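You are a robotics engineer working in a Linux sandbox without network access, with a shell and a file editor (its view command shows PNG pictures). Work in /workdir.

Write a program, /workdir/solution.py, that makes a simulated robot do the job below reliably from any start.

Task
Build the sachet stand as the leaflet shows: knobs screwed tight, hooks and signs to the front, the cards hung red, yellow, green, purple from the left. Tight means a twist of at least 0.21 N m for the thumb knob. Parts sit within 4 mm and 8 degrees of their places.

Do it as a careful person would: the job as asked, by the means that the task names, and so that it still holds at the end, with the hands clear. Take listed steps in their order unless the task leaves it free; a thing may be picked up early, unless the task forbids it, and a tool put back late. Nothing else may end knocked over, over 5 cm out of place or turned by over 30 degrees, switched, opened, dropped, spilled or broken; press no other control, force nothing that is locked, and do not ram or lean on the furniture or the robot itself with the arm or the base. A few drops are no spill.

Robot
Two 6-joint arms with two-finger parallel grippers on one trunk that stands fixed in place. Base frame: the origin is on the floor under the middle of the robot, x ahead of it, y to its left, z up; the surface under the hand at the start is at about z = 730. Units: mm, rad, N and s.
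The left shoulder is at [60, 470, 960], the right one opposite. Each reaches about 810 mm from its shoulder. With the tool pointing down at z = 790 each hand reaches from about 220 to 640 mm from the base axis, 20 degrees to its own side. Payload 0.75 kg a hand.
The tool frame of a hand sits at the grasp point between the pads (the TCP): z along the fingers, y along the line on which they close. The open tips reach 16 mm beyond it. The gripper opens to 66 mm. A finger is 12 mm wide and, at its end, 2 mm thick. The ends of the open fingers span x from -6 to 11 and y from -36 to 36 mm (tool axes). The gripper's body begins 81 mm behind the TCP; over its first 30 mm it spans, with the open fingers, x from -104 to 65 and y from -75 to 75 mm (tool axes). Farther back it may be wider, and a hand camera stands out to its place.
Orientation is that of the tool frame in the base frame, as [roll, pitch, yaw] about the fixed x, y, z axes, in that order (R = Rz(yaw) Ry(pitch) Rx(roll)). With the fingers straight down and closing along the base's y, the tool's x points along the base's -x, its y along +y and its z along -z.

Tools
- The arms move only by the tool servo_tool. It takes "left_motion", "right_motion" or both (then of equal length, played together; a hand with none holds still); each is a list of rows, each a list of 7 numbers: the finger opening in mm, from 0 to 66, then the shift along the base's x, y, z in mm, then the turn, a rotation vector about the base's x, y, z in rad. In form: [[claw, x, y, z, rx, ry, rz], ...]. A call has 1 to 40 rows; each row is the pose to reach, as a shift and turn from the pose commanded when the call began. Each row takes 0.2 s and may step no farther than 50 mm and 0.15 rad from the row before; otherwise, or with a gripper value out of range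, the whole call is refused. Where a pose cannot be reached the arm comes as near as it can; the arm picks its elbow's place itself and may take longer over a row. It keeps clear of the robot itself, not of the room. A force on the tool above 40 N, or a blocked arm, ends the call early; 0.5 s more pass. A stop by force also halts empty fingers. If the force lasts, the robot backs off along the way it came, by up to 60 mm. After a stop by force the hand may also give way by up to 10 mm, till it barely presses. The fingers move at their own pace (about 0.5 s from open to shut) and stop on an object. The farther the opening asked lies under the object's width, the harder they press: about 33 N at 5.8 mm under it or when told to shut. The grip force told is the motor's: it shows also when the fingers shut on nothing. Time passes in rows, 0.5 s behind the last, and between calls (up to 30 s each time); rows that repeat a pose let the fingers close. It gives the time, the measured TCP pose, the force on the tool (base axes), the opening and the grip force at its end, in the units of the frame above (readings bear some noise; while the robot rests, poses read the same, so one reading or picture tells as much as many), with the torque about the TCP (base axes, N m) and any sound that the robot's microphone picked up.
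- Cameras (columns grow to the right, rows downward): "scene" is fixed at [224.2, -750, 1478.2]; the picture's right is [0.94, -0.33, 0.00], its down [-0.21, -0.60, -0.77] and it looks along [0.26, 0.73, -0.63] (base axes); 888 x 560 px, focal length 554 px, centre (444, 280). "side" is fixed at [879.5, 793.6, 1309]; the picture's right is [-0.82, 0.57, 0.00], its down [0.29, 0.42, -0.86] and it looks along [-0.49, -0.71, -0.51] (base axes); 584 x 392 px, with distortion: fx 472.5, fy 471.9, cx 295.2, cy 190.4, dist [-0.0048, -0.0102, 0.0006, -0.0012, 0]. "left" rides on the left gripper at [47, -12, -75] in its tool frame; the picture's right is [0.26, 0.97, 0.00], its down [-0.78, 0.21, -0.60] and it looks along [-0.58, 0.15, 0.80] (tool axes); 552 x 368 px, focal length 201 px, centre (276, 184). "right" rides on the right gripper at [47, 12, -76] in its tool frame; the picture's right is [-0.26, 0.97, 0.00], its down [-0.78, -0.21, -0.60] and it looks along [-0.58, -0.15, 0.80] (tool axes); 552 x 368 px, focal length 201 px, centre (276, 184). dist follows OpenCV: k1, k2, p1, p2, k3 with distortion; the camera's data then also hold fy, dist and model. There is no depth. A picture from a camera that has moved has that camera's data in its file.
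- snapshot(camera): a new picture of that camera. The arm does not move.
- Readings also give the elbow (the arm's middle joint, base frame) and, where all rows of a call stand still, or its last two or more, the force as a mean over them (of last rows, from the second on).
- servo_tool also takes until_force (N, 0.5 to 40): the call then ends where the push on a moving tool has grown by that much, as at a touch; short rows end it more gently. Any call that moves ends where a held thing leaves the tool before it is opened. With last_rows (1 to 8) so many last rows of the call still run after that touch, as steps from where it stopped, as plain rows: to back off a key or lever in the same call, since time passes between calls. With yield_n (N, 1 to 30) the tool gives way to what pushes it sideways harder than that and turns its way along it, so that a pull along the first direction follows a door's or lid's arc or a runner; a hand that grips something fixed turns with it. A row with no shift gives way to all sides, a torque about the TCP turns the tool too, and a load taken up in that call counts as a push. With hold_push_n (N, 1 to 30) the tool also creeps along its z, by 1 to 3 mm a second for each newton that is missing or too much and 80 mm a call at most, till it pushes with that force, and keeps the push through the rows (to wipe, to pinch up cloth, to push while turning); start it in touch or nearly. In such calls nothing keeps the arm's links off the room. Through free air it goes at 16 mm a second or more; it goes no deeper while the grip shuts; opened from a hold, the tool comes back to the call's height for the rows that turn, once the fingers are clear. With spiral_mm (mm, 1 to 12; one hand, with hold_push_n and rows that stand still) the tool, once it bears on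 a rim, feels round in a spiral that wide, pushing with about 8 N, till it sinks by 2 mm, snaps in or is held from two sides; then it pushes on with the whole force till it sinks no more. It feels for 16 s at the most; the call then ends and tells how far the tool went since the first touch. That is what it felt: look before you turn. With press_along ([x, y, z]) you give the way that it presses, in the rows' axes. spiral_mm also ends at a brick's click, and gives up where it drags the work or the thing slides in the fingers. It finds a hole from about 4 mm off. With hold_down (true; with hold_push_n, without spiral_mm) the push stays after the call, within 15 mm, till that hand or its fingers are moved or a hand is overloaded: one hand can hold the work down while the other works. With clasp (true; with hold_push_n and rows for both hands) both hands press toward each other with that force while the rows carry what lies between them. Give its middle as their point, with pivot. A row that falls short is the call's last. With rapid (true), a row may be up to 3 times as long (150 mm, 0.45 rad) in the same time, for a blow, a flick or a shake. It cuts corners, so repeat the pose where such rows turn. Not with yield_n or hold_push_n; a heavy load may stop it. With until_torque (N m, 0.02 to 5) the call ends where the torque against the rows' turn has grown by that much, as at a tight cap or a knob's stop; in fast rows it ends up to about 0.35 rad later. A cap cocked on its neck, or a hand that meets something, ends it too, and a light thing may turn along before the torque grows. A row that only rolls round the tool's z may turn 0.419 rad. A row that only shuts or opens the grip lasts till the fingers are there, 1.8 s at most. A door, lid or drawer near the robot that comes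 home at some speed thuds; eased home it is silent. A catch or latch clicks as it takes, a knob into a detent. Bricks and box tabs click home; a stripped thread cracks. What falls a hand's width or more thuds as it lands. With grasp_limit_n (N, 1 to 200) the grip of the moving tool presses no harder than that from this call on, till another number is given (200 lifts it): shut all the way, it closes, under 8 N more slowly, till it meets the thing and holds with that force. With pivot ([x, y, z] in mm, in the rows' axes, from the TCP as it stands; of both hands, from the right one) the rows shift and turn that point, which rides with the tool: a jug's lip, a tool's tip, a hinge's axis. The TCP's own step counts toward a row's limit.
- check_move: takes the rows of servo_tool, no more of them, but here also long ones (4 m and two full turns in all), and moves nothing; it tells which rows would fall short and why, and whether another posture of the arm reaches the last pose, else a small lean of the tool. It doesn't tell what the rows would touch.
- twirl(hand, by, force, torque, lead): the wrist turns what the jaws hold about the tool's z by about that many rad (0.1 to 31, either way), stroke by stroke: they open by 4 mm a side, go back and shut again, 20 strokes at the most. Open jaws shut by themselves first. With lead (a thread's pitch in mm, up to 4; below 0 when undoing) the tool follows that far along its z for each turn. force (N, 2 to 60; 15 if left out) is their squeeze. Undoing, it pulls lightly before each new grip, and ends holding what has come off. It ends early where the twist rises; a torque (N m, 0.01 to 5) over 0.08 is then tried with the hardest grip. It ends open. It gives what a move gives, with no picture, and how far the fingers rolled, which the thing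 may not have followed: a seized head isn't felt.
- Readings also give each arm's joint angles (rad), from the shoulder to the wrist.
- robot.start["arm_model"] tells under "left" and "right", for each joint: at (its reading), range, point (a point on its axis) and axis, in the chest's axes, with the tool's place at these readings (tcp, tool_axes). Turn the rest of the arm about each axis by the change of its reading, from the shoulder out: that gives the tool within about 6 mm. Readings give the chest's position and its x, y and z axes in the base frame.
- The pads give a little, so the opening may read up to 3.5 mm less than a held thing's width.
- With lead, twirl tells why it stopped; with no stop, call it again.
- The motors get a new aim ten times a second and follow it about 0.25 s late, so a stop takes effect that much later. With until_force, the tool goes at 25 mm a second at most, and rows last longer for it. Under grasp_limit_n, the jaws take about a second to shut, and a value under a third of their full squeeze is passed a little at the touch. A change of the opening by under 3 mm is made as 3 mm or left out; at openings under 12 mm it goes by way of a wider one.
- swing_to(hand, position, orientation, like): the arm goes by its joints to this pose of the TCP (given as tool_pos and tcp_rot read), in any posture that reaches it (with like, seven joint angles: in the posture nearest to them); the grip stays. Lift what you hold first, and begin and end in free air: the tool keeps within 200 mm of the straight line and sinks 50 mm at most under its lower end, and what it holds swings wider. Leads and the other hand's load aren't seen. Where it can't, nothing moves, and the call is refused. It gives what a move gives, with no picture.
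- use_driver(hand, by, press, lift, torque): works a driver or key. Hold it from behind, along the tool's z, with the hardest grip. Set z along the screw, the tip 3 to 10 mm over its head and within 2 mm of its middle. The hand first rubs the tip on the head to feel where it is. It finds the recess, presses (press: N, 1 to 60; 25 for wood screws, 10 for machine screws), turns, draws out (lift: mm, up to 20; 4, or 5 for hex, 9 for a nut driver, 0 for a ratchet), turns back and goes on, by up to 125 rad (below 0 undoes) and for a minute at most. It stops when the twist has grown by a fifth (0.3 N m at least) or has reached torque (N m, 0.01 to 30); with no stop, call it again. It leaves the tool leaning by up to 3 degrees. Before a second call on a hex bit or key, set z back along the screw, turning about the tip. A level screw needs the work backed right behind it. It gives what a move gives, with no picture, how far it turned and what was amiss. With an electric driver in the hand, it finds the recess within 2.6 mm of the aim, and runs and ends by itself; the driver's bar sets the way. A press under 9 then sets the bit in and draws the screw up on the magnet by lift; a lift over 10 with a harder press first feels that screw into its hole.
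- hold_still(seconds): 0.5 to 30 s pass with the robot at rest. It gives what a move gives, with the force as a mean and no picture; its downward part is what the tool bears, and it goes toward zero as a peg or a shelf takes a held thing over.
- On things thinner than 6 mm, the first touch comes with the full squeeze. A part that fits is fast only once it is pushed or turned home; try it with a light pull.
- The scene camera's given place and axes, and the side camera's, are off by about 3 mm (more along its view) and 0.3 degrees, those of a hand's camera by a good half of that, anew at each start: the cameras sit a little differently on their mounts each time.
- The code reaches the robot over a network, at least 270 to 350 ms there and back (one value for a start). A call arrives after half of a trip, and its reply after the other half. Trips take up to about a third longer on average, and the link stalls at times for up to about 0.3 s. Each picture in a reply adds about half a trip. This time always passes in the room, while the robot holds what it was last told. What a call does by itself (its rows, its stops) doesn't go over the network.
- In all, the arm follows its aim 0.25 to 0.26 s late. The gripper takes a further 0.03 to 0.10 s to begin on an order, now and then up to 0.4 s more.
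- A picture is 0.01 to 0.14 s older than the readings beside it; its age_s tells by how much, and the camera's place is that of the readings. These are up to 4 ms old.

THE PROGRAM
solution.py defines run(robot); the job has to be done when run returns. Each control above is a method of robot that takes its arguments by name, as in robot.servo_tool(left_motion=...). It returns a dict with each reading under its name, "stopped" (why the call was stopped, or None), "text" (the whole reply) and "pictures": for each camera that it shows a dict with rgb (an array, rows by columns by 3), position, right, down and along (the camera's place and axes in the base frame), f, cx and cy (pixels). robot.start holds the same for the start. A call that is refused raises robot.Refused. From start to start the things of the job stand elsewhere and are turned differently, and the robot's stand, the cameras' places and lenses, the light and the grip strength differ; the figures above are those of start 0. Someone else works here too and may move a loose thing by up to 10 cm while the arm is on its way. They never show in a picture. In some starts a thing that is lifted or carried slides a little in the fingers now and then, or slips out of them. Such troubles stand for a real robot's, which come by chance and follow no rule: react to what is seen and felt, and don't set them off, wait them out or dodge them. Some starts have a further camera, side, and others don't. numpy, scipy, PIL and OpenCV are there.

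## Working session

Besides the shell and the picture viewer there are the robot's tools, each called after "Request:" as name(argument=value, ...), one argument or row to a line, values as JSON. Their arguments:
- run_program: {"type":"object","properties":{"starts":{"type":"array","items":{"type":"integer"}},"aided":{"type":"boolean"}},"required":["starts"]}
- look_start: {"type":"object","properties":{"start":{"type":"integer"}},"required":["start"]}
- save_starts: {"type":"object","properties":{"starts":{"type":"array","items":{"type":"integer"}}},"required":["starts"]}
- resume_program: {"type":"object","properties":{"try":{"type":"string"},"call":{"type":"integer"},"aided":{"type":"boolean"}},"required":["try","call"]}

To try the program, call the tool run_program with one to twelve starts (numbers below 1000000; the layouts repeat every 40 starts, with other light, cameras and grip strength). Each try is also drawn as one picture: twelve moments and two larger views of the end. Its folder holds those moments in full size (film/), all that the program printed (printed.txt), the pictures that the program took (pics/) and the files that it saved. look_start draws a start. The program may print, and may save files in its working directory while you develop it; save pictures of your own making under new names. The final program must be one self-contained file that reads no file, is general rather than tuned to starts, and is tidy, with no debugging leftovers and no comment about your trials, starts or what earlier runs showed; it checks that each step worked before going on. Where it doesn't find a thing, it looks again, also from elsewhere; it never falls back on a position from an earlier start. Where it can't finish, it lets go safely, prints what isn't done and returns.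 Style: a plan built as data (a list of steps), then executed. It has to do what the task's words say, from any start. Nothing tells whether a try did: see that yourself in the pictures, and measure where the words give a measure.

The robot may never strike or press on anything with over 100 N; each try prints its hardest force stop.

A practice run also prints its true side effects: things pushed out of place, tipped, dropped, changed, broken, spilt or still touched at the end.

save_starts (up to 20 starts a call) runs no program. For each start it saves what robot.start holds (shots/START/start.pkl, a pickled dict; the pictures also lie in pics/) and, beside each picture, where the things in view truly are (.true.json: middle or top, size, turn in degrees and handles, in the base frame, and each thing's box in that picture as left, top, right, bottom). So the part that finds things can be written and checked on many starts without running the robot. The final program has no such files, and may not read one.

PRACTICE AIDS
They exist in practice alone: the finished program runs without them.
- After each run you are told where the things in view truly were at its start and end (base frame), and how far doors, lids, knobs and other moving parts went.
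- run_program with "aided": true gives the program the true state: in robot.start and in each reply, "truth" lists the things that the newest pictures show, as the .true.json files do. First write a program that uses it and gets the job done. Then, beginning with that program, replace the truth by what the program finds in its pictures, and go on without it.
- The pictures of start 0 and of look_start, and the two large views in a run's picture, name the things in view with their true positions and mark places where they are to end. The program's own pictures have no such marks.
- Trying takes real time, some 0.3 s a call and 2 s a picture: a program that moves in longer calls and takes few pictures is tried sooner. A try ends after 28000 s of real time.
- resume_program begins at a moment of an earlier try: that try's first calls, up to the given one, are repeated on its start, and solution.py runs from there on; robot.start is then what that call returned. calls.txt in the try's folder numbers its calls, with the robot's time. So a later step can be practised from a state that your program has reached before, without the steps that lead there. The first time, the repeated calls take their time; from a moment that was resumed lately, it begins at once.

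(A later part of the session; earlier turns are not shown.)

```bash
cd /workdir; ls; wc -l src/*.py dev/*.py; cat build.py; cat L
```

```text
L
build.py
dev
mont.py
pics
runs
shots
solution.py
src
start0
summ.py
v
   98 src/a_maths.py
   70 src/b_kinematics.py
  133 src/c_shape.py
  101 src/d_parts.py
  108 src/e_picture.py
  284 src/f_estimate.py
  125 src/g_arm.py
  245 src/h_cell.py
   41 src/j_hands.py
  181 src/k_foot.py
    4 src/z_job.py
   36 dev/base.py
   43 dev/cal1.py
   50 dev/cal2.py
   28 dev/cal3.py
   14 dev/core.py
    8 dev/err1.py
   69 dev/hooks.py
   79 dev/kin.py
   51 dev/shapes0.py
   15 dev/t_mat.py
   14 dev/x1.py
   16 dev/x2.py
   12 dev/x3.py
 1825 total
"""python3 build.py            -> final solution.py
   python3 build.py dev/x.py   -> solution.py with the dev hooks and that experiment appended"""
import sys,glob
src=''.join(open(f).read() for f in sorted(glob.glob('/workdir/src/[a-z]_*.py')))
if len(sys.argv)>1: src+='\n\n'+open('/workdir/dev/hooks.py').read()+''.join('\n\n'+open(f).read() for f in sys.argv[1:] if f!='-')
compile(src,'solution.py','exec'); open('/workdir/solution.py','w').write(src); print(len(src.split('\n')),'lines')
#!/bin/bash
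d=$(ls -d /workdir/runs/* | tail -${2:-1} | head -1); echo $d; tail -${1:-60} $d/log.txt | cut -c1-230; tail -5 $d/printed.txt
```

```bash
cd /workdir; cat src/a_maths.py src/b_kinematics.py src/c_shape.py src/d_parts.py
```

```text
"""Builds the sachet stand with both arms, guided by the hand cameras."""
from dataclasses import dataclass, field
from itertools import takewhile

import cv2
import numpy as np
from scipy.spatial.transform import Rotation

rad, deg, norm = np.radians, np.degrees, np.linalg.norm
X, Y, Z = np.eye(3)
HANDS = ("left", "right")
OTHER = {"left": "right", "right": "left"}
TABLE = 730.0


# ---------------------------------------------------------------- rigid motions

def pose(p=(0, 0, 0), R=None):
    T = np.eye(4)
    T[:3, 3] = p
    if R is not None:
        T[:3, :3] = R
    return T


def skew(w):
    return np.array([[0, -w[2], w[1]], [w[2], 0, -w[0]], [-w[1], w[0], 0.0]])


def turn(w):
    angle = norm(w)
    if angle < 1e-12:
        return np.eye(3)
    K = skew(np.asarray(w) / angle)
    return np.eye(3) + np.sin(angle) * K + (1 - np.cos(angle)) * K @ K


def Rx(a):
    c, s = np.cos(a), np.sin(a)
    return np.array([[1, 0, 0], [0, c, -s], [0, s, c]])


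def Ry(a):
    c, s = np.cos(a), np.sin(a)
    return np.array([[c, 0, s], [0, 1, 0], [-s, 0, c]])


def Rz(a):
    c, s = np.cos(a), np.sin(a)
    return np.array([[c, -s, 0], [s, c, 0], [0, 0, 1]])


def rotvec(R):
    return Rotation.from_matrix(R).as_rotvec()


def inv(T):
    return pose(-T[:3, :3].T @ T[:3, 3], T[:3, :3].T)


def apply(T, points):
    return np.asarray(points, float) @ T[:3, :3].T + T[:3, 3]


def adjoint(T):
    A = np.zeros((6, 6))
    A[:3, :3] = A[3:, 3:] = T[:3, :3]
    A[:3, 3:] = skew(T[:3, 3]) @ T[:3, :3]
    return A


def unit(v):
    return np.asarray(v, float) / (norm(v, axis=-1, keepdims=True) + 1e-12)


def wrap(a):
    return (a + np.pi) % (2 * np.pi) - np.pi


def yaw_of(T):
    return np.arctan2(T[1, 0], T[0, 0])


def flat(x, y, z, yaw):
    return pose((x, y, z), Rz(yaw))


def shifted(T, d):
    return pose(T[:3, 3] + d, T[:3, :3])


def difference(A, B):
    """The shift and the turn, in base axes, that take pose A to pose B."""
    return B[:3, 3] - A[:3, 3], rotvec(B[:3, :3] @ A[:3, :3].T)


def angle_between(a, b):
    return deg(np.arccos(np.clip(unit(a) @ unit(b), -1, 1)))


# ---------------------------------------------------------------- the arms' build

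SIDE = {"left": -1, "right": 1}
LOWEST = np.array([-3.054, -1.815, 0.25, -3.054, 0.15, -3.054])
HIGHEST = np.array([3.054, 1.222, 3.107, 3.054, 2.199, 3.054])
UPPER_ARM, FOREARM, HAND = np.array([59.55, 0, 300]), 300.0, 199.7
DOWN = np.diag([-1.0, 1, -1])


def shoulder(hand):
    return np.array([60, -470.0 * SIDE[hand], 960])


def links(hand, q):
    """The poses of the upper arm, the forearm and the tool, then a point on each joint's axis and that axis."""
    s, base = SIDE[hand], shoulder(hand)
    waist = Rz(s * q[0])
    upper = waist @ Ry(q[1])
    elbow = base + upper @ UPPER_ARM
    fore = upper @ Ry(q[2])
    wrist = elbow + FOREARM * fore[:, 2]
    rolled = fore @ Rz(s * q[3])
    bent = rolled @ Ry(q[4])
    tool = pose(wrist + HAND * bent[:, 2], bent @ Rz(s * q[5]))
    axes = np.array([s * Z, waist[:, 1], waist[:, 1], s * fore[:, 2], rolled[:, 1], s * bent[:, 2]])
    return pose(base, upper), pose(elbow, fore), tool, np.array([base, base, elbow, wrist, wrist, wrist]), axes


def forward(hand, q):
    return links(hand, q)[2]


def jacobian(hand, q, point):
    """How each joint shifts a point (base frame) that rides on the tool, and how it turns the tool."""
    pivots, axes = links(hand, q)[3:]
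    return np.vstack([np.cross(axes, point - pivots).T, axes.T])


def inverse(hand, T):
    """The joint angles for a tool pose, elbow up; the arm is left straight where the pose lies too far."""
    s, w = SIDE[hand], T[:3, 3] - HAND * T[:3, 2] - shoulder(hand)
    upper, kink = norm(UPPER_ARM), np.arctan2(UPPER_ARM[0], UPPER_ARM[2])
    cosine = (w @ w - upper ** 2 - FOREARM ** 2) / (2 * upper * FOREARM)
    fold = np.arccos(max(cosine, -1)) if cosine < 1 else 1 - cosine
    q1, q3 = np.arctan2(w[1], w[0]), fold + kink
    q2 = np.arctan2(np.hypot(w[0], w[1]), w[2]) - np.arctan2(FOREARM * np.sin(fold), upper + FOREARM * np.cos(fold)) - kink
    M = (Rz(q1) @ Ry(q2 + q3)).T @ T[:3, :3]
    return np.array([s * q1, q2, q3, s * np.arctan2(M[1, 2], M[0, 2]), np.arccos(np.clip(M[2, 2], -1, 1)),
                     s * np.arctan2(M[2, 1], -M[2, 0])])


def joint_room(q):
    """How far the nearest joint is from its limit."""
    return min((q - LOWEST).min(), (HIGHEST - q).min())


def gravity_load(hand, q):
    """The arm's own weight on each joint, as a share of the most that it can be."""
    _, _, tool, pivots, axes = links(hand, q)
    middles = np.array([(pivots[1] + pivots[2]) / 2, (pivots[2] + pivots[3]) / 2, (pivots[3] + tool[:3, 3]) / 2])
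    borne = np.array([[0, 0, 0], [1, 1, 1], [0, 1, 1], [0, 0, 1], [0, 0, 1], [0, 0, 0]])
    levers = borne @ middles - borne.sum(1)[:, None] * pivots
    return (levers[:, 0] * axes[:, 1] - levers[:, 1] * axes[:, 0]) / [1, 1300, 550, 100, 100, 1]


def leaning(point, toward=0.0, tilt=0.0, roll=0.0):
    """A tool pose whose fingers lean from straight down toward an azimuth, rolled about their own axis."""
    return pose(point, Rz(toward) @ Ry(-tilt) @ DOWN @ Rz(roll))


# ---------------------------------------------------------------- shapes

MATERIALS = ("any", "blue", "wood", "dark", "white", "red", "yellow", "green", "purple", "orange")


def boxes_from(extents):
    """Boxes from their ranges along x, y and z. A box is five rows: its middle, its three axes and its half sizes."""
    extents = np.asarray(extents, float)
    axes = np.tile(np.eye(3), (len(extents), 1, 1))
    return np.concatenate([extents.mean(2)[:, None], axes, np.abs(np.diff(extents)).transpose(0, 2, 1) / 2], 1)


def placed(T, boxes):
    return np.concatenate([apply(T, boxes[:, :1]), boxes[:, 1:4] @ T[:3, :3].T, boxes[:, 4:]], 1)


def corners(boxes):
    signs = np.array([[x, y, z] for x in (-1, 1) for y in (-1, 1) for z in (-1, 1)])
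    return boxes[:, :1] + (signs * boxes[:, 4:]) @ boxes[:, 1:4]


def separation(ours, theirs, enough=40.0):
    """For each of our boxes, about how far it is from the nearest of theirs; below zero where they overlap."""
    spans = [(np.abs(b[:, 1:4]) * b[:, 4, :, None]).sum(1) for b in (ours, theirs)]
    apart = (np.abs(ours[:, None, 0] - theirs[None, :, 0]) - spans[0][:, None] - spans[1][None]).max(2)
    i, j = np.nonzero(apart < enough)
    a, b = ours[i], theirs[j]
    crossed = np.cross(a[:, 1:4, None], b[:, None, 1:4]).reshape(-1, 9, 3)
    lengths = norm(crossed, axis=2, keepdims=True)
    axes = np.concatenate([a[:, 1:4], b[:, 1:4], crossed / np.maximum(lengths, 1e-6)], 1).transpose(0, 2, 1)
    gaps = np.abs((a[:, :1] - b[:, :1]) @ axes) - a[:, 4:] @ np.abs(a[:, 1:4] @ axes) - b[:, 4:] @ np.abs(b[:, 1:4] @ axes)
    gaps[:, 0, 6:][lengths[..., 0] < 1e-3] = -np.inf
    out = np.full(len(ours), enough)
    np.minimum.at(out, i, gaps[:, 0].max(1))
    return out


class Shape:
    """A rigid thing: convex solids, which hide what lies behind them, and edges to look for."""

    def __init__(self):
        self.solids, self.boxes, self.parts = [], np.zeros((0, 5, 3)), []
        self.cache = None

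    def edge(self, a, b, face1, face2, material, radius=0.0, weight=1.0):
        """The faces are given as vectors from the edge across them; a radius makes it a rod's outline."""
        a, b = np.asarray(a, float), np.asarray(b, float)
        length = norm(b - a)
        trim = min(0.7, length / 8) if length > 4 else 0.0
        count = max(1, round(length - 2 * trim))
        along = trim + (np.arange(count) + 0.5) / count * (length - 2 * trim)
        points = a + np.outer(along / length, b - a)
        rest = np.r_[(b - a) / length, face1, face2, MATERIALS.index(material), radius, weight, len(self.parts)]
        self.parts.append(np.hstack([points, np.tile(rest, (count, 1))]))
        return self

    def prism(self, outline, low, high, material, T=np.eye(4), weight=1.0, skip=""):
        """A convex, anticlockwise outline drawn out along z; skip names edges to leave out: b(ottom), t(op), s(ide)."""
        outline = np.asarray(outline, float)
        count, middle, R = len(outline), outline.mean(0), T[:3, :3]
        rise = R[:, 2] * (high - low)
        bottom = apply(T, np.c_[outline, np.full(count, low)])
        normals, offsets = [R[:, 2], -R[:, 2]], [R[:, 2] @ (bottom[0] + rise), -R[:, 2] @ bottom[0]]
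        for i in range(count):
            a, b = bottom[i], bottom[(i + 1) % count]
            out = unit(np.cross(b - a, R[:, 2]))
            normals.append(out)
            offsets.append(out @ a)
            across = 2 * out * (out @ (apply(T, np.r_[middle, low]) - a))
            if material and "b" not in skip:
                self.edge(a, b, rise, across, material, weight=weight)
            if material and "t" not in skip:
                self.edge(a + rise, b + rise, -rise, across, material, weight=weight)
            if material and "s" not in skip:
                self.edge(a, a + rise, b - a, bottom[i - 1] - a, material, weight=weight)
        self.solids.append((np.array(normals), np.array(offsets)))
        extent = np.c_[np.c_[outline.min(0), outline.max(0)].T, [low, high]].T
        self.boxes = np.concatenate([self.boxes, placed(T, boxes_from([extent]))])
        return self

    def box(self, middle, size, material, **options):
        (x, y, z), (w, d, h) = middle, np.asarray(size) / 2
        return self.prism(rectangle(x, y, 2 * w, 2 * d), z - h, z + h, material, **options)

    def loop(self, outline, z, material, T=np.eye(4), inside=True, weight=1.0):
        """The rim of a hole or of a printed patch; the material lies inside it or around it."""
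        points = apply(T, np.c_[outline, np.full(len(outline), z)])
        for a, b in zip(points, np.roll(points, -1, 0)):
            across = unit(np.cross(T[:3, 2], b - a))
            across = across * (across @ (points.mean(0) - a)) * (2 if inside else -2)
            self.edge(a, b, across, across, material, weight=weight)
        return self

    def rod(self, a, b, radius, material="any", weight=1.0, solid=True):
        for side in (radius, -radius):
            self.edge(a, b, np.zeros(3), np.zeros(3), material, side, weight)
        if solid:
            axis = unit(np.subtract(b, a))
            side = unit(np.cross(axis, X if abs(axis[0]) < 0.9 else Y))
            T = pose(a, np.c_[side, np.cross(axis, side), axis])
            self.prism(ring(0, 0, radius, 6), 0, norm(np.subtract(b, a)), None, T)
        return self

    @property
    def samples(self):
        if self.cache is None:
            self.cache = np.vstack(self.parts)
        return self.cache


def rectangle(x, y, width, depth):
    return np.array([[-1, -1], [1, -1], [1, 1], [-1, 1]]) * [width / 2, depth / 2] + [x, y]


def ring(x, y, radius, count=16, phase=0.0):
    a = phase + np.arange(count) * 2 * np.pi / count
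    return np.c_[x + radius * np.cos(a), y + radius * np.sin(a)]


def hidden(eye, points, solids, skin=0.25):
    """Which points the solids hide from the eye; all in one frame."""
    out = np.zeros(len(points), bool)
    rays = points - eye
    for normals, offsets in solids:
        gap = offsets - skin - normals @ eye
        rate = rays @ normals.T
        t = gap / np.where(np.abs(rate) < 1e-9, 1e-9, rate)
        enter = np.where(rate < 0, t, 0).max(1)
        leave = np.where(rate >= 0, t, 1).min(1)
        out |= enter < leave
    return out


# ---------------------------------------------------------------- the things of the job; each one's front faces its own -y

UPRIGHT = pose(R=Rx(np.pi / 2))
SOCKETS = [(-135, 30), (135, 30)]
PLATE_TOP, SOCKET_TOP, HOLDER_TOP, HOLDER_Y = 6.0, 50.0, 18.5, -47.0
POST_LENGTH, STUD_TOP, BAR_THICKNESS = 200.0, 226.0, 14.0
HOOK_HOLES, HOOK_Y, SLOT_Y = (-93, -31, 31, 93), -7.0, 10.0
WIRE = np.array([[0, -7, 10], [0, -54, 10.3], [0, -68.5, 15.5]])
CARD_HOLE = np.array([[-8, 122], [8, 122], [8, 132.3], [0, 140.6], [-8, 132.3]])
COLOURS = ("red", "yellow", "green", "purple")


def foot_shape():
    shape = Shape().box((0, 0, PLATE_TOP / 2), (304, 124, PLATE_TOP), "blue")
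    for x, y in SOCKETS:
        shape.prism(rectangle(x, y, 31, 31), PLATE_TOP, SOCKET_TOP, "blue", skip="b", weight=0.5)
        shape.loop(rectangle(x, y, 21, 21), SOCKET_TOP, "any", inside=False, weight=0.5)
    shape.prism(rectangle(0, HOLDER_Y, 89, 18), PLATE_TOP, HOLDER_TOP, "dark")
    return shape.loop(rectangle(0, HOLDER_Y, 71, 5), HOLDER_TOP, "dark", weight=0.4)


def bar_shape():
    shape = Shape().box((0, 0, BAR_THICKNESS / 2), (298, 34, BAR_THICKNESS), "any")
    for x, _ in SOCKETS:
        shape.loop(ring(x, 0, 4.6), BAR_THICKNESS, "white", inside=False)
    for x in HOOK_HOLES:
        shape.loop(rectangle(x, HOOK_Y, 8.3, 8.3), BAR_THICKNESS, "white", inside=False)
    shape.loop(rectangle(0, SLOT_Y, 150.8, 4.6), BAR_THICKNESS, "white", inside=False)
    return shape.loop(rectangle(0, 7, 220, 6), 17, "red", UPRIGHT)


def post_shape():
    shape = Shape().box((0, 0, POST_LENGTH / 2), (20, 20, POST_LENGTH), "any")
    return shape.rod((0, 0, POST_LENGTH), (0, 0, STUD_TOP), 4).loop(ring(0, 0, 3.8, 10), STUD_TOP, "any")


def hook_shape():
    shape = Shape().box((0, 0, 9), (14, 14, 18), "dark").box((0, 0, -6), (7, 7, 12), "any", weight=0.5)
    shape.rod(WIRE[0], WIRE[1], 2).rod(WIRE[1], WIRE[2], 2)
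    return shape.edge(WIRE[2] - 1.5 * X, WIRE[2] + 1.5 * X, 9 * Y, 9 * Y, "any")


def knob_shape():
    shape = Shape().prism(ring(0, 0, 15, 8, np.pi / 8), 4.5, 16, "dark").prism(ring(0, 0, 8, 8), 0, 4.5, None)
    return shape.loop(ring(0, 0, 7), 16, "red")


def card_shape(colour):
    shape = Shape().box((0, 0, 75), (42, 1.5, 150), colour)
    return shape.loop(CARD_HOLE, 0, colour, UPRIGHT, inside=False)


def sign_shape(width, height):
    return Shape().box((0, 0, height / 2), (width, 4, height), "any")


def tray_shape(middle, racks):
    shape = Shape().box((*middle, 4), (260, 300, 8), "wood")
    for x, y, width, depth, top in racks:
        shape.prism(rectangle(x, y, width, depth), 8, top, "wood", skip="b", weight=0.35)
    return shape


SHAPES = {
    "foot": foot_shape(), "bar": bar_shape(), "plate": sign_shape(70, 52), "header": sign_shape(150, 62),
    "left tray": tray_shape((15, -110), [(0, 0, 108.5, 38, 43), (44, -155, 174, 26, 22)]),
    "right tray": tray_shape((0, 20), [(0, 125, 253, 27, 38), (0, 0, 169, 22, 22), (0, -90, 88.5, 22, 22)]),
    **{f"post {i}": post_shape() for i in (1, 2)}, **{f"knob {i}": knob_shape() for i in (1, 2)},
    **{f"hook {i}": hook_shape() for i in (1, 2, 3, 4)}, **{f"{c} card": card_shape(c) for c in COLOURS}}


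# ---------------------------------------------------------------- the room that an arm takes

FINGER = [((-3, 9), (0, 3), (2, 16)), ((-9, 12), (0, 8), (-16, 2)), ((-16, 17), (1, 15), (-36, -16)),
          ((-23, 31), (3, 24), (-62, -36)), ((-22, 22), (3, 25), (-80, -62))]
FINGER_OUTLINES = [
    [(-3, 0, 16), (10, 0, 16), (-3, 3, 16), (10, 3, 16), (-24, 4, -56), (-24, 22, -56), (19, 4, -40), (20, 20, -40),
     (21, 24, -62), (21, 4, -62)],
    [(x, y, z) for x, z in [(18, -40), (27, -46), (31, -52), (31.5, -57), (28, -61), (20, -62)] for y in (4, 23)],
    [(x, y, z) for x in (-22, 21.5) for y in (4, 25) for z in (-58, -78)]]
FINGER_EDGES = [((9.7, 2.2, 12.8), (17.7, 16.6, -24.9), (-8, -2, -2)), ((8, -0.4, 15), (-1, -0.6, 14.4), (0, 2, -10)),
                ((-2, -0.1, 9.4), (-18.9, 4.3, -39.6), (8, 3, 0))]
GRIPPER_BODY = boxes_from([((-22, 22), (-75, 75), (-102, -80)), ((20, 66), (-25, 25), (-102, -73)),
                           ((-105, -20), (-24, 24), (-138, -98)), ((-45, 38), (-32, 32), (-225, -102))])
UPPER_ARM_BOXES = boxes_from([((-30, 30), (-40, 40), (0, 300)), ((-30, 90), (-40, 40), (270, 335))])
FOREARM_BOXES = boxes_from([((-30, 30), (-35, 35), (0, 300))])


def gripper_boxes(gap):
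    fingers = [(x, [s * (gap / 2 + v) for v in y], z) for s in (-1, 1) for x, y, z in FINGER]
    return np.concatenate([boxes_from(fingers), GRIPPER_BODY])


def fingers_shape(gap):
    shape = Shape()
    for mirror in ([1, -1, 1], [1, 1, 1]):
        for a, b, face in np.array(FINGER_EDGES):
            shape.edge((a + gap / 2 * Y) * mirror, (b + gap / 2 * Y) * mirror, face * mirror, face * mirror, "dark")
    return shape
```

```bash
cd /workdir; cat src/e_picture.py src/f_estimate.py
```

```text
# ---------------------------------------------------------------- pictures

DIRECTIONS = 12


def ramp(x, low, high):
    return np.clip((x - low) / (high - low), 0, 1)


def grey_level(rgb):
    """The colour that the neutral, well lit parts of a picture have."""
    pixels = cv2.blur(rgb, (5, 5))[::3, ::3].reshape(-1, 3).astype(float) + 1
    bright = pixels.mean(1)
    pixels = pixels[(bright > np.percentile(bright, 55)) & (bright < np.percentile(bright, 96))]
    cast = np.zeros(2)
    for limit in (0.22, 0.12, 0.08):
        tint = np.log(pixels[:, [0, 2]] / pixels[:, [1]])
        near = norm(tint - cast, axis=1) < limit
        if near.sum() > 50:
            cast = np.median(tint[near], 0)
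    return np.exp([cast[0], 0, cast[1]]) * np.percentile(pixels[:, 1], 70)


class Picture:
    """One picture, with its colours told apart and its edges at hand."""

    def __init__(self, name, data, grey):
        self.name, self.f = name, data["f"]
        self.centre = np.array([data["cx"], data["cy"]]) - 0.5
        rgb = np.ascontiguousarray(data["rgb"][..., :3])
        if "dist" in data:
            given = np.array([[data["f"], 0, self.centre[0]], [0, data.get("fy", self.f), self.centre[1]], [0, 0, 1]])
            plain = np.array([[self.f, 0, self.centre[0]], [0, self.f, self.centre[1]], [0, 0, 1]])
            rgb = cv2.undistort(rgb, given, np.array(data["dist"], float), None, plain)
        self.rgb = rgb
        self.size = np.array(rgb.shape[1::-1])
        self.colour = (rgb / grey).astype(np.float32)
        self.tone = cv2.GaussianBlur((self.colour + 0.12) ** 0.6, (0, 0), 0.6)
        self.blocked = np.zeros(rgb.shape[:2], np.uint8)
        self.maps, self.distances, self.edges = {}, {}, None
        grain = np.abs(self.tone[2:, 2:] - self.tone[:-2, 2:])[::3, ::3]
        self.noise = max(float(np.percentile(norm(grain, axis=2), 45)), 0.006)

    def project(self, points):
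        """Points in the camera's frame to pixels."""
        return points[..., :2] / np.maximum(points[..., 2:], 1.0) * self.f + self.centre

    def rays(self, pixels):
        pixels = np.asarray(pixels, float)
        return np.concatenate([(pixels - self.centre) / self.f, np.ones_like(pixels[..., :1])], -1)

    def material(self, name):
        """How much each pixel looks like that material, from 0 to 1."""
        if name not in self.maps:
            if "tints" not in self.maps:
                soft = np.log(cv2.GaussianBlur(self.colour, (0, 0), 0.9) + 0.05)
                light = cv2.GaussianBlur(self.colour.max(2), (0, 0), 0.7)
                self.maps["tints"] = soft[..., 0] - soft[..., 1], soft[..., 2] - soft[..., 1], light
            r, b, light = self.maps["tints"]
            self.maps[name] = {
                "any": lambda: np.ones_like(r),
                "blue": lambda: ramp(b - r, 0.2, 0.4) * ramp(-r, 0.03, 0.12) * ramp(b, 0.03, 0.12),
                "wood": lambda: ramp(r - b, 0.2, 0.36) * ramp(r, 0.02, 0.08) * ramp(-r, -0.5, -0.38)
                * ramp(-b, 0.05, 0.15) * ramp(b, -0.95, -0.7),
                "dark": lambda: ramp(-light, -0.68, -0.48) * ramp(-np.abs(r - b), -0.55, -0.3),
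                "white": lambda: ramp(light, 0.6, 0.95) * ramp(-np.abs(r - b), -0.3, -0.15),
                "red": lambda: ramp(r, 0.42, 0.62) * ramp(b, -0.5, -0.3) * ramp(-b, -0.45, -0.25),
                "yellow": lambda: ramp(-b, 0.65, 0.9) * ramp(-r, -0.45, -0.32) * ramp(r, -0.2, -0.08),
                "green": lambda: ramp(-r, 0.25, 0.45) * ramp(-b, 0.12, 0.3),
                "purple": lambda: ramp(r, 0.12, 0.28) * ramp(b, 0.25, 0.5),
                "orange": lambda: ramp(r, 0.3, 0.45) * ramp(-b, 0.45, 0.7),
            }[name]().astype(np.float32)
        return self.maps[name]

    def edge_distance(self, material, direction):
        """The distance to the nearest edge that has the material on the side of that direction."""
        if self.edges is None:
            soft = cv2.GaussianBlur(self.tone, (0, 0), 0.7)
            gx, gy = (cv2.Sobel(soft, cv2.CV_32F, *order, scale=1000 / 4) for order in ((1, 0), (0, 1)))
            level = 1000 * (0.022 + 1.1 * self.noise)
            rows, cols = np.nonzero(cv2.Canny(gx.astype(np.int16), gy.astype(np.int16), 0.6 * level, level, L2gradient=True))
            gx, gy = gx[rows, cols], gy[rows, cols]
            self.edges = rows, cols, 0.5 * np.arctan2(2 * (gx * gy).sum(1), (gx * gx - gy * gy).sum(1))
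        key = material, direction % (DIRECTIONS // 2) if material == "any" else direction
        if key not in self.distances:
            rows, cols, angles = self.edges
            a = direction * 2 * np.pi / DIRECTIONS
            keep = (np.abs(np.cos(angles - a)) > 0.9) & (self.blocked[rows, cols] == 0)
            pixels, step = np.c_[cols, rows][keep], np.array([np.cos(a), np.sin(a)])
            if material != "any" and len(pixels):
                near = self.material(material)
                pixels = pixels[np.maximum(sample(near, pixels + 1.5 * step), sample(near, pixels + 3 * step)) > 0.4]
            free = np.ones(self.blocked.shape, np.uint8)
            free[pixels[:, 1], pixels[:, 0]] = 0
            self.distances[key] = (np.minimum(cv2.distanceTransform(free, cv2.DIST_L2, 3), 63) * 4).astype(np.uint8)
        return self.distances[key]


def sample(image, pixels):
    """The image at these (column, row) places, interpolated."""
    pixels = np.asarray(pixels, np.float32)
    count = pixels[..., 0].size
    padded = np.zeros((-(-count // 1000) * 1000 or 1000, 2), np.float32)
    padded[:count] = pixels.reshape(-1, 2)
    values = cv2.remap(image, padded.reshape(-1, 1000, 2), None, cv2.INTER_LINEAR, borderMode=cv2.BORDER_REPLICATE)
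    return values.reshape(len(padded), -1)[:count].reshape(pixels.shape[:-1] + image.shape[2:])


# ---------------------------------------------------------------- the estimate of where everything is

def spread(shift, tilt, lift=None, spin=None):
    """Standard deviations of a pose (mm and degrees): along and about x and y, then along and about z."""
    lift, spin = shift if lift is None else lift, tilt if spin is None else spin
    return np.array([shift, shift, lift, rad(tilt), rad(tilt), rad(spin)])


@dataclass
class Frame:
    parent: str
    columns: slice
    base: np.ndarray
    shape: Shape = None
    shown: bool = True


@dataclass
class Sighting:
    """The edge samples of one thing that a picture can show."""
    name: str
    points: np.ndarray
    tangents: np.ndarray
    sides: np.ndarray
    outline: np.ndarray
    materials: np.ndarray
    weights: np.ndarray
    edges: np.ndarray


@dataclass
class Fit:
    """What a picture says: the correction, what remains unsure, and the share of each thing's edges that was found."""
    step: np.ndarray = None
    shrink: np.ndarray = None
    surprise: float = 0.0
    support: dict = field(default_factory=dict)
    counts: dict = field(default_factory=dict)

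    @property
    def share(self):
        return sum(self.support[n] * c for n, c in self.counts.items()) / max(1, sum(self.counts.values()))


class Estimate:
    """A tree of frames with one joint covariance, corrected by fitting the things' edges to pictures."""

    def __init__(self):
        self.frames, self.arms = {}, {}
        self.P = np.zeros((0, 0))
        self.random = np.random.default_rng(0)

    def grow(self, sigma):
        n = len(self.P)
        self.P = np.pad(self.P, (0, len(sigma)))
        self.P[n:, n:] = np.diag(np.square(sigma))
        return slice(n, n + len(sigma))

    def put(self, name, parent, base, sigma, shape=None):
        """Sets a frame down afresh, forgetting what was known about it."""
        if name not in self.frames:
            self.frames[name] = Frame(parent, self.grow(sigma), base.copy(), shape)
            return
        frame = self.frames[name]
        frame.parent, frame.base, frame.shape, frame.shown = parent, base.copy(), shape or frame.shape, True
        self.P[frame.columns] = self.P[:, frame.columns] = 0
        self.loosen(name, sigma)

    def loosen(self, name, sigma, about=np.eye(4)):
        """Adds doubt about a frame, given in the axes of another pose in that frame."""
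        c, A = self.frames[name].columns, adjoint(about)
        self.P[c, c] += A @ np.diag(np.square(sigma)) @ A.T

    def pose(self, name, step=None):
        if name is None:
            return np.eye(4)
        if name in self.arms:
            return self.arms[name].true_pose(step)
        frame = self.frames[name]
        T = self.pose(frame.parent, step) @ frame.base
        return T if step is None else T @ pose(step[frame.columns][:3], turn(step[frame.columns][3:]))

    def relative(self, name, to):
        return inv(self.pose(to)) @ self.pose(name)

    def twists(self, name):
        """How each unknown moves a frame, as twists in the base frame."""
        S = np.zeros((6, len(self.P)))
        while name is not None:
            if name in self.arms:
                S[:, self.arms[name].columns] = self.arms[name].twists()
                break
            S[:, self.frames[name].columns] = adjoint(self.pose(name))
            name = self.frames[name].parent
        return S

    def doubt(self, name, to, at=(0, 0, 0)):
        """The covariance of a frame's point and turn against another frame, in base axes."""
        A = adjoint(pose(-apply(self.pose(name), at))) @ (self.twists(name) - self.twists(to))
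        return A @ self.P @ A.T

    def attach(self, name, parent):
        """From now on the frame rides on another parent."""
        frame = self.frames[name]
        A = np.eye(len(self.P))
        A[frame.columns] = adjoint(inv(self.pose(name))) @ (self.twists(name) - self.twists(parent))
        frame.base, frame.parent = self.relative(name, parent), parent
        self.P = A @ self.P @ A.T

    def accept(self, fit):
        for frame in self.frames.values():
            frame.base = frame.base @ pose(fit.step[frame.columns][:3], turn(fit.step[frame.columns][3:]))
        for arm in self.arms.values():
            arm.errors += fit.step[arm.columns]
        self.P = self.P - fit.shrink
        self.P = (self.P + self.P.T) / 2

    def observe(self, A, misfit, sigma):
        """Takes in a direct measurement: A times the unknowns equals the misfit."""
        gain = self.P @ A.T @ np.linalg.inv(A @ self.P @ A.T + np.diag(np.square(sigma)))
        self.accept(Fit(gain @ misfit, gain @ A @ self.P))

    def sighting(self, picture, name, step=None, spacing=3.0):
        eye = self.pose(picture.name, step)
        T = inv(eye) @ self.pose(name, step)
        S = self.frames[name].shape.samples
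        points, tangents = apply(T, S[:, :3]), S[:, 3:6] @ T[:3, :3].T
        bulge = unit(np.cross(tangents, points)) * S[:, 13:14]
        points = points + bulge
        pixels = picture.project(points)
        along = picture.project(points + tangents) - pixels
        normals = unit(along[:, ::-1] * [1, -1])
        widths = [((picture.project(points + 0.02 * (S[:, k:k + 3] @ T[:3, :3].T - 2 * bulge)) - pixels) * normals).sum(1) * 50
                  for k in (6, 9)]
        narrow, wide = np.sort(np.abs(widths), 0)
        outline = (widths[0] * widths[1] > 0) | (narrow < 0.3)
        keep = np.diff(np.floor(np.cumsum(np.minimum(norm(along, axis=1) / spacing, 1))), prepend=0) > 0
        keep &= (points[:, 2] > 12) & np.all((pixels > 4) & (pixels < picture.size - 5), 1)
        keep &= np.where(outline, wide > 1.0, narrow > 3.0)
        index = np.flatnonzero(keep)
        cells = np.round(pixels[index]).astype(int)
        index = index[picture.blocked[cells[:, 1], cells[:, 0]] == 0]
        for other, frame in self.frames.items():
            if frame.shape and frame.shown and frame.shape.solids and len(index):
                back = inv(self.pose(other, step)) @ eye
                index = index[~hidden(back[:3, 3], apply(back, points[index]), frame.shape.solids)]
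        return Sighting(name, apply(inv(T), points[index]), S[index, 3:6], np.sign(widths[0] + widths[1])[index],
                        outline[index], S[index, 12].astype(int), S[index, 14], S[index, 15].astype(int))

    def project(self, picture, sightings, step, moves):
        """Pixels, inward normals, depths and the pixels' derivatives for all samples."""
        eye, out = inv(self.pose(picture.name, step)), []
        for s in sightings:
            T = eye @ self.pose(s.name, step)
            p = apply(T, s.points)
            pixels = picture.project(p)
            normals = unit((picture.project(p + s.tangents @ T[:3, :3].T) - pixels)[:, ::-1] * [1, -1]) * s.sides[:, None]
            move = moves[s.name]
            dp = move[:3] + np.cross(move[3:].T, p[:, None, :]).transpose(0, 2, 1)
            depth = np.maximum(p[:, 2], 5)[:, None, None]
            out.append((pixels, normals, depth.ravel(), picture.f / depth * (dp[:, :2] - p[:, :2, None] / depth * dp[:, 2:])))
        return [np.concatenate(column) for column in zip(*out)]

    def fit(self, picture, names, effort=1.0):
        """Searches the picture, as widely as the doubt asks, for the things' edges. Changes nothing."""
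        sightings = [s for s in (self.sighting(picture, n) for n in names) if len(s.points)]
        if sum(len(s.points) for s in sightings) < 8:
            return Fit(np.zeros(len(self.P)), 0 * self.P, 0.0, dict.fromkeys(names, 0.0), dict.fromkeys(names, 0))
        own, back = self.twists(picture.name), adjoint(inv(self.pose(picture.name)))
        A = {n: back @ (self.twists(n) - own) for n in names}
        stack = np.vstack([a * np.repeat([1, 100], 3)[:, None] for a in A.values()])
        values, vectors = np.linalg.eigh(stack @ self.P @ stack.T)
        gain = self.P @ stack.T @ (vectors[:, values > 1e-4] / np.sqrt(values[values > 1e-4]))
        moves = {n: a @ gain for n, a in A.items()}
        guesses = self.search(picture, sightings, gain, moves, effort)
        fits = [self.refine(picture, names, gain, moves, z) for z in guesses]
        return max(fits, key=lambda f: f.share - 0.002 * f.surprise ** 2)

    def search(self, picture, sightings, gain, moves, effort):
        """A coarse search by distance to like edges; gives the best few distinct guesses."""
        size = gain.shape[1]
        pixels, normals, _, J = self.project(picture, sightings, None, moves)
        materials = np.concatenate([s.materials for s in sightings])
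        weights = np.concatenate([s.weights * np.where(s.outline, 1, 0.4) for s in sightings])
        some = self.random.permutation(len(pixels))[:260]
        pixels, normals, J, materials, weights = (a[some] for a in (pixels, normals, J, materials, weights))
        across = np.einsum("ni,nik->nk", normals, J)
        values, axes = np.linalg.eigh(across.T @ across / len(some))
        reach = np.sqrt(np.maximum(values, 0))
        if size == 0 or reach.max() < 0.8:
            return [np.zeros(size)]
        axes, reach = axes[:, reach > 0.25], reach[reach > 0.25]
        bins = np.round(np.arctan2(normals[:, 1], normals[:, 0]) * DIRECTIONS / (2 * np.pi)).astype(int) % DIRECTIONS
        keys, layer = np.unique(np.c_[materials, bins], axis=0, return_inverse=True)
        layers = np.stack([picture.edge_distance(MATERIALS[m], b) for m, b in keys])
        layers = np.pad(np.where(picture.blocked > 0, 254, np.minimum(layers, 250)), ((0, 0), (1, 1), (1, 1)), constant_values=254)
        (width, height), layer = picture.size + 2, layer.ravel()
        slopes = (J @ axes).astype(np.float32)

        def score(zs, scale):
            z = zs.astype(np.float32)
            u = np.clip(pixels[:, 0] + 1.5 + z @ slopes[:, 0].T, 0, width - 1).astype(np.int32)
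            v = np.clip(pixels[:, 1] + 1.5 + z @ slopes[:, 1].T, 0, height - 1).astype(np.int32)
            table = np.exp(-0.5 * (np.arange(256) / 4 / scale) ** 2).astype(np.float32)
            table[254] = 0.25
            return table[layers.ravel()[(layer * height + v) * width + u]] @ weights / weights.sum() - 0.004 * (zs ** 2).sum(1)

        def leaders(zs, scores, apart, most):
            chosen, order = [], np.argsort(-scores)[:400]
            while len(order) and len(chosen) < most:
                chosen.append(order[0])
                order = order[norm((zs[order] - zs[order[0]]) * reach, axis=1) > apart]
            return zs[chosen], scores[chosen]

        scale = float(np.clip(norm(reach) / 3.5, 1.5, 9))
        count = int(effort * np.clip(150 * np.prod(np.maximum(1.6 * reach / scale, 1)), 300, 5000))
        zs = np.vstack([np.zeros(len(reach)), 1.35 * self.random.standard_normal((count, len(reach)))])
        zs, scores = leaders(zs, score(zs, scale), scale, 24)
        while True:
            for shrink in (0.9, 0.5):
                jumps = self.random.standard_normal((len(zs), 36, len(reach))) * np.minimum(shrink * scale / reach, 0.7)
                jumps[:, 0] = 0
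                tries = zs[:, None] + jumps
                scores = score(tries.reshape(-1, len(reach)), scale).reshape(len(zs), -1)
                zs, scores = tries[np.arange(len(zs)), scores.argmax(1)], scores.max(1)
            if scale <= 1.5:
                break
            zs, scores = leaders(zs, scores, 0.7 * scale, max(8, len(zs) * 2 // 3))
            scale = max(1.5, scale * 0.62)
        zs, scores = leaders(zs, scores, 2.0, 3)
        return [axes @ z for z, s in zip(zs, scores) if s > scores[0] - 0.08]

    @staticmethod
    def match(picture, pixels, normals, materials, scale):
        """For each sample, the offset along its normal to the likeliest edge, and how clear that edge is."""
        span = int(2 * min(2.5 * scale, 8)) + 3
        offsets = np.arange(-span - 2, span + 3) / 2
        line = pixels[:, None] + offsets[:, None] * normals[:, None]
        sideways = (normals[:, ::-1] * [1, -1])[:, None]
        tones = sum(sample(picture.tone, line + k * sideways) for k in (-2.2, -0.75, 0.75, 2.2)) / 4
        strength = norm(tones[:, 3:-1] - tones[:, 1:-3], axis=2) + norm(tones[:, 4:] - tones[:, :-4], axis=2) / 2
        offsets, line = offsets[2:-2], line[:, 2:-2]
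        likeness = np.ones_like(strength)
        for m in set(materials) - {0}:
            rows = materials == m
            near = picture.material(MATERIALS[m])
            likeness[rows] = np.maximum(*(sample(near, line[rows] + k * normals[rows, None]) for k in (1.5, 3.0)))
        before, peak, after = strength[:, :-2], strength[:, 1:-1], strength[:, 2:]
        clear = ramp(peak, 0.008 + 0.55 * picture.noise, 0.03 + 1.6 * picture.noise) * (0.3 + 0.7 * likeness[:, 1:-1])
        clear *= (peak >= before) & (peak > after)
        merit = clear * np.sqrt(peak) * np.exp(-0.5 * (offsets[1:-1] / (1.3 * scale)) ** 2)
        best = np.arange(len(pixels)), merit.argmax(1)
        curve = np.minimum(before[best] - 2 * peak[best] + after[best], -1e-9)
        return offsets[1:-1][best[1]] + np.clip(0.25 * (before[best] - after[best]) / curve, -0.25, 0.25), clear[best]

    def refine(self, picture, names, gain, moves, z):
        """Gauss-Newton on the edges found near the guess."""
        size = len(z)
        sightings = [self.sighting(picture, n, gain @ z) for n in names]
        counts = {s.name: len(s.points) for s in sightings}
        if sum(counts.values()) < 8:
            return Fit(0 * gain @ z, 0 * self.P, 0.0, dict.fromkeys(names, 0.0), counts)
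        materials, trust = (np.concatenate([getattr(s, k) for s in sightings]) for k in ("materials", "weights"))
        owner = np.repeat(np.arange(len(names)), list(counts.values()))
        edge = np.unique(owner * 1000 + np.concatenate([s.edges for s in sightings]), return_inverse=True)[1]
        for scale in (2.5, 1.8, 1.3, 1.0, 0.9):
            pixels, normals, depth, J = self.project(picture, sightings, gain @ z, moves)
            offsets, clear = self.match(picture, pixels, normals, materials, scale)
            J = np.einsum("ni,nik->nk", normals, J)
            bias = 0.3 ** 2 + (0.22 * picture.f / depth) ** 2
            width = np.sqrt((0.8 * scale) ** 2 + bias)
            change = np.zeros(size)
            for _ in range(3):
                rest = offsets - J @ change
                good = clear / (1 + (rest / width) ** 2) ** 2
                w = trust * good / (0.5 ** 2 + 0.5 * bias * np.bincount(edge, good)[edge])
                H = np.eye(size) + (J * w[:, None]).T @ J
                change = np.linalg.solve(H, J.T @ (w * offsets) - z)
            z = z + change
        found = (np.abs(offsets - J @ change) < 1.2 * width) * np.minimum(1.5 * clear, 1)
        support = {n: float(found[owner == i] @ trust[owner == i] / max(trust[owner == i].sum(), 1e-9)) for i, n in enumerate(names)}
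        return Fit(gain @ z, gain @ (np.eye(size) - np.linalg.inv(H)) @ gain.T, float(norm(z)), support, counts)
```

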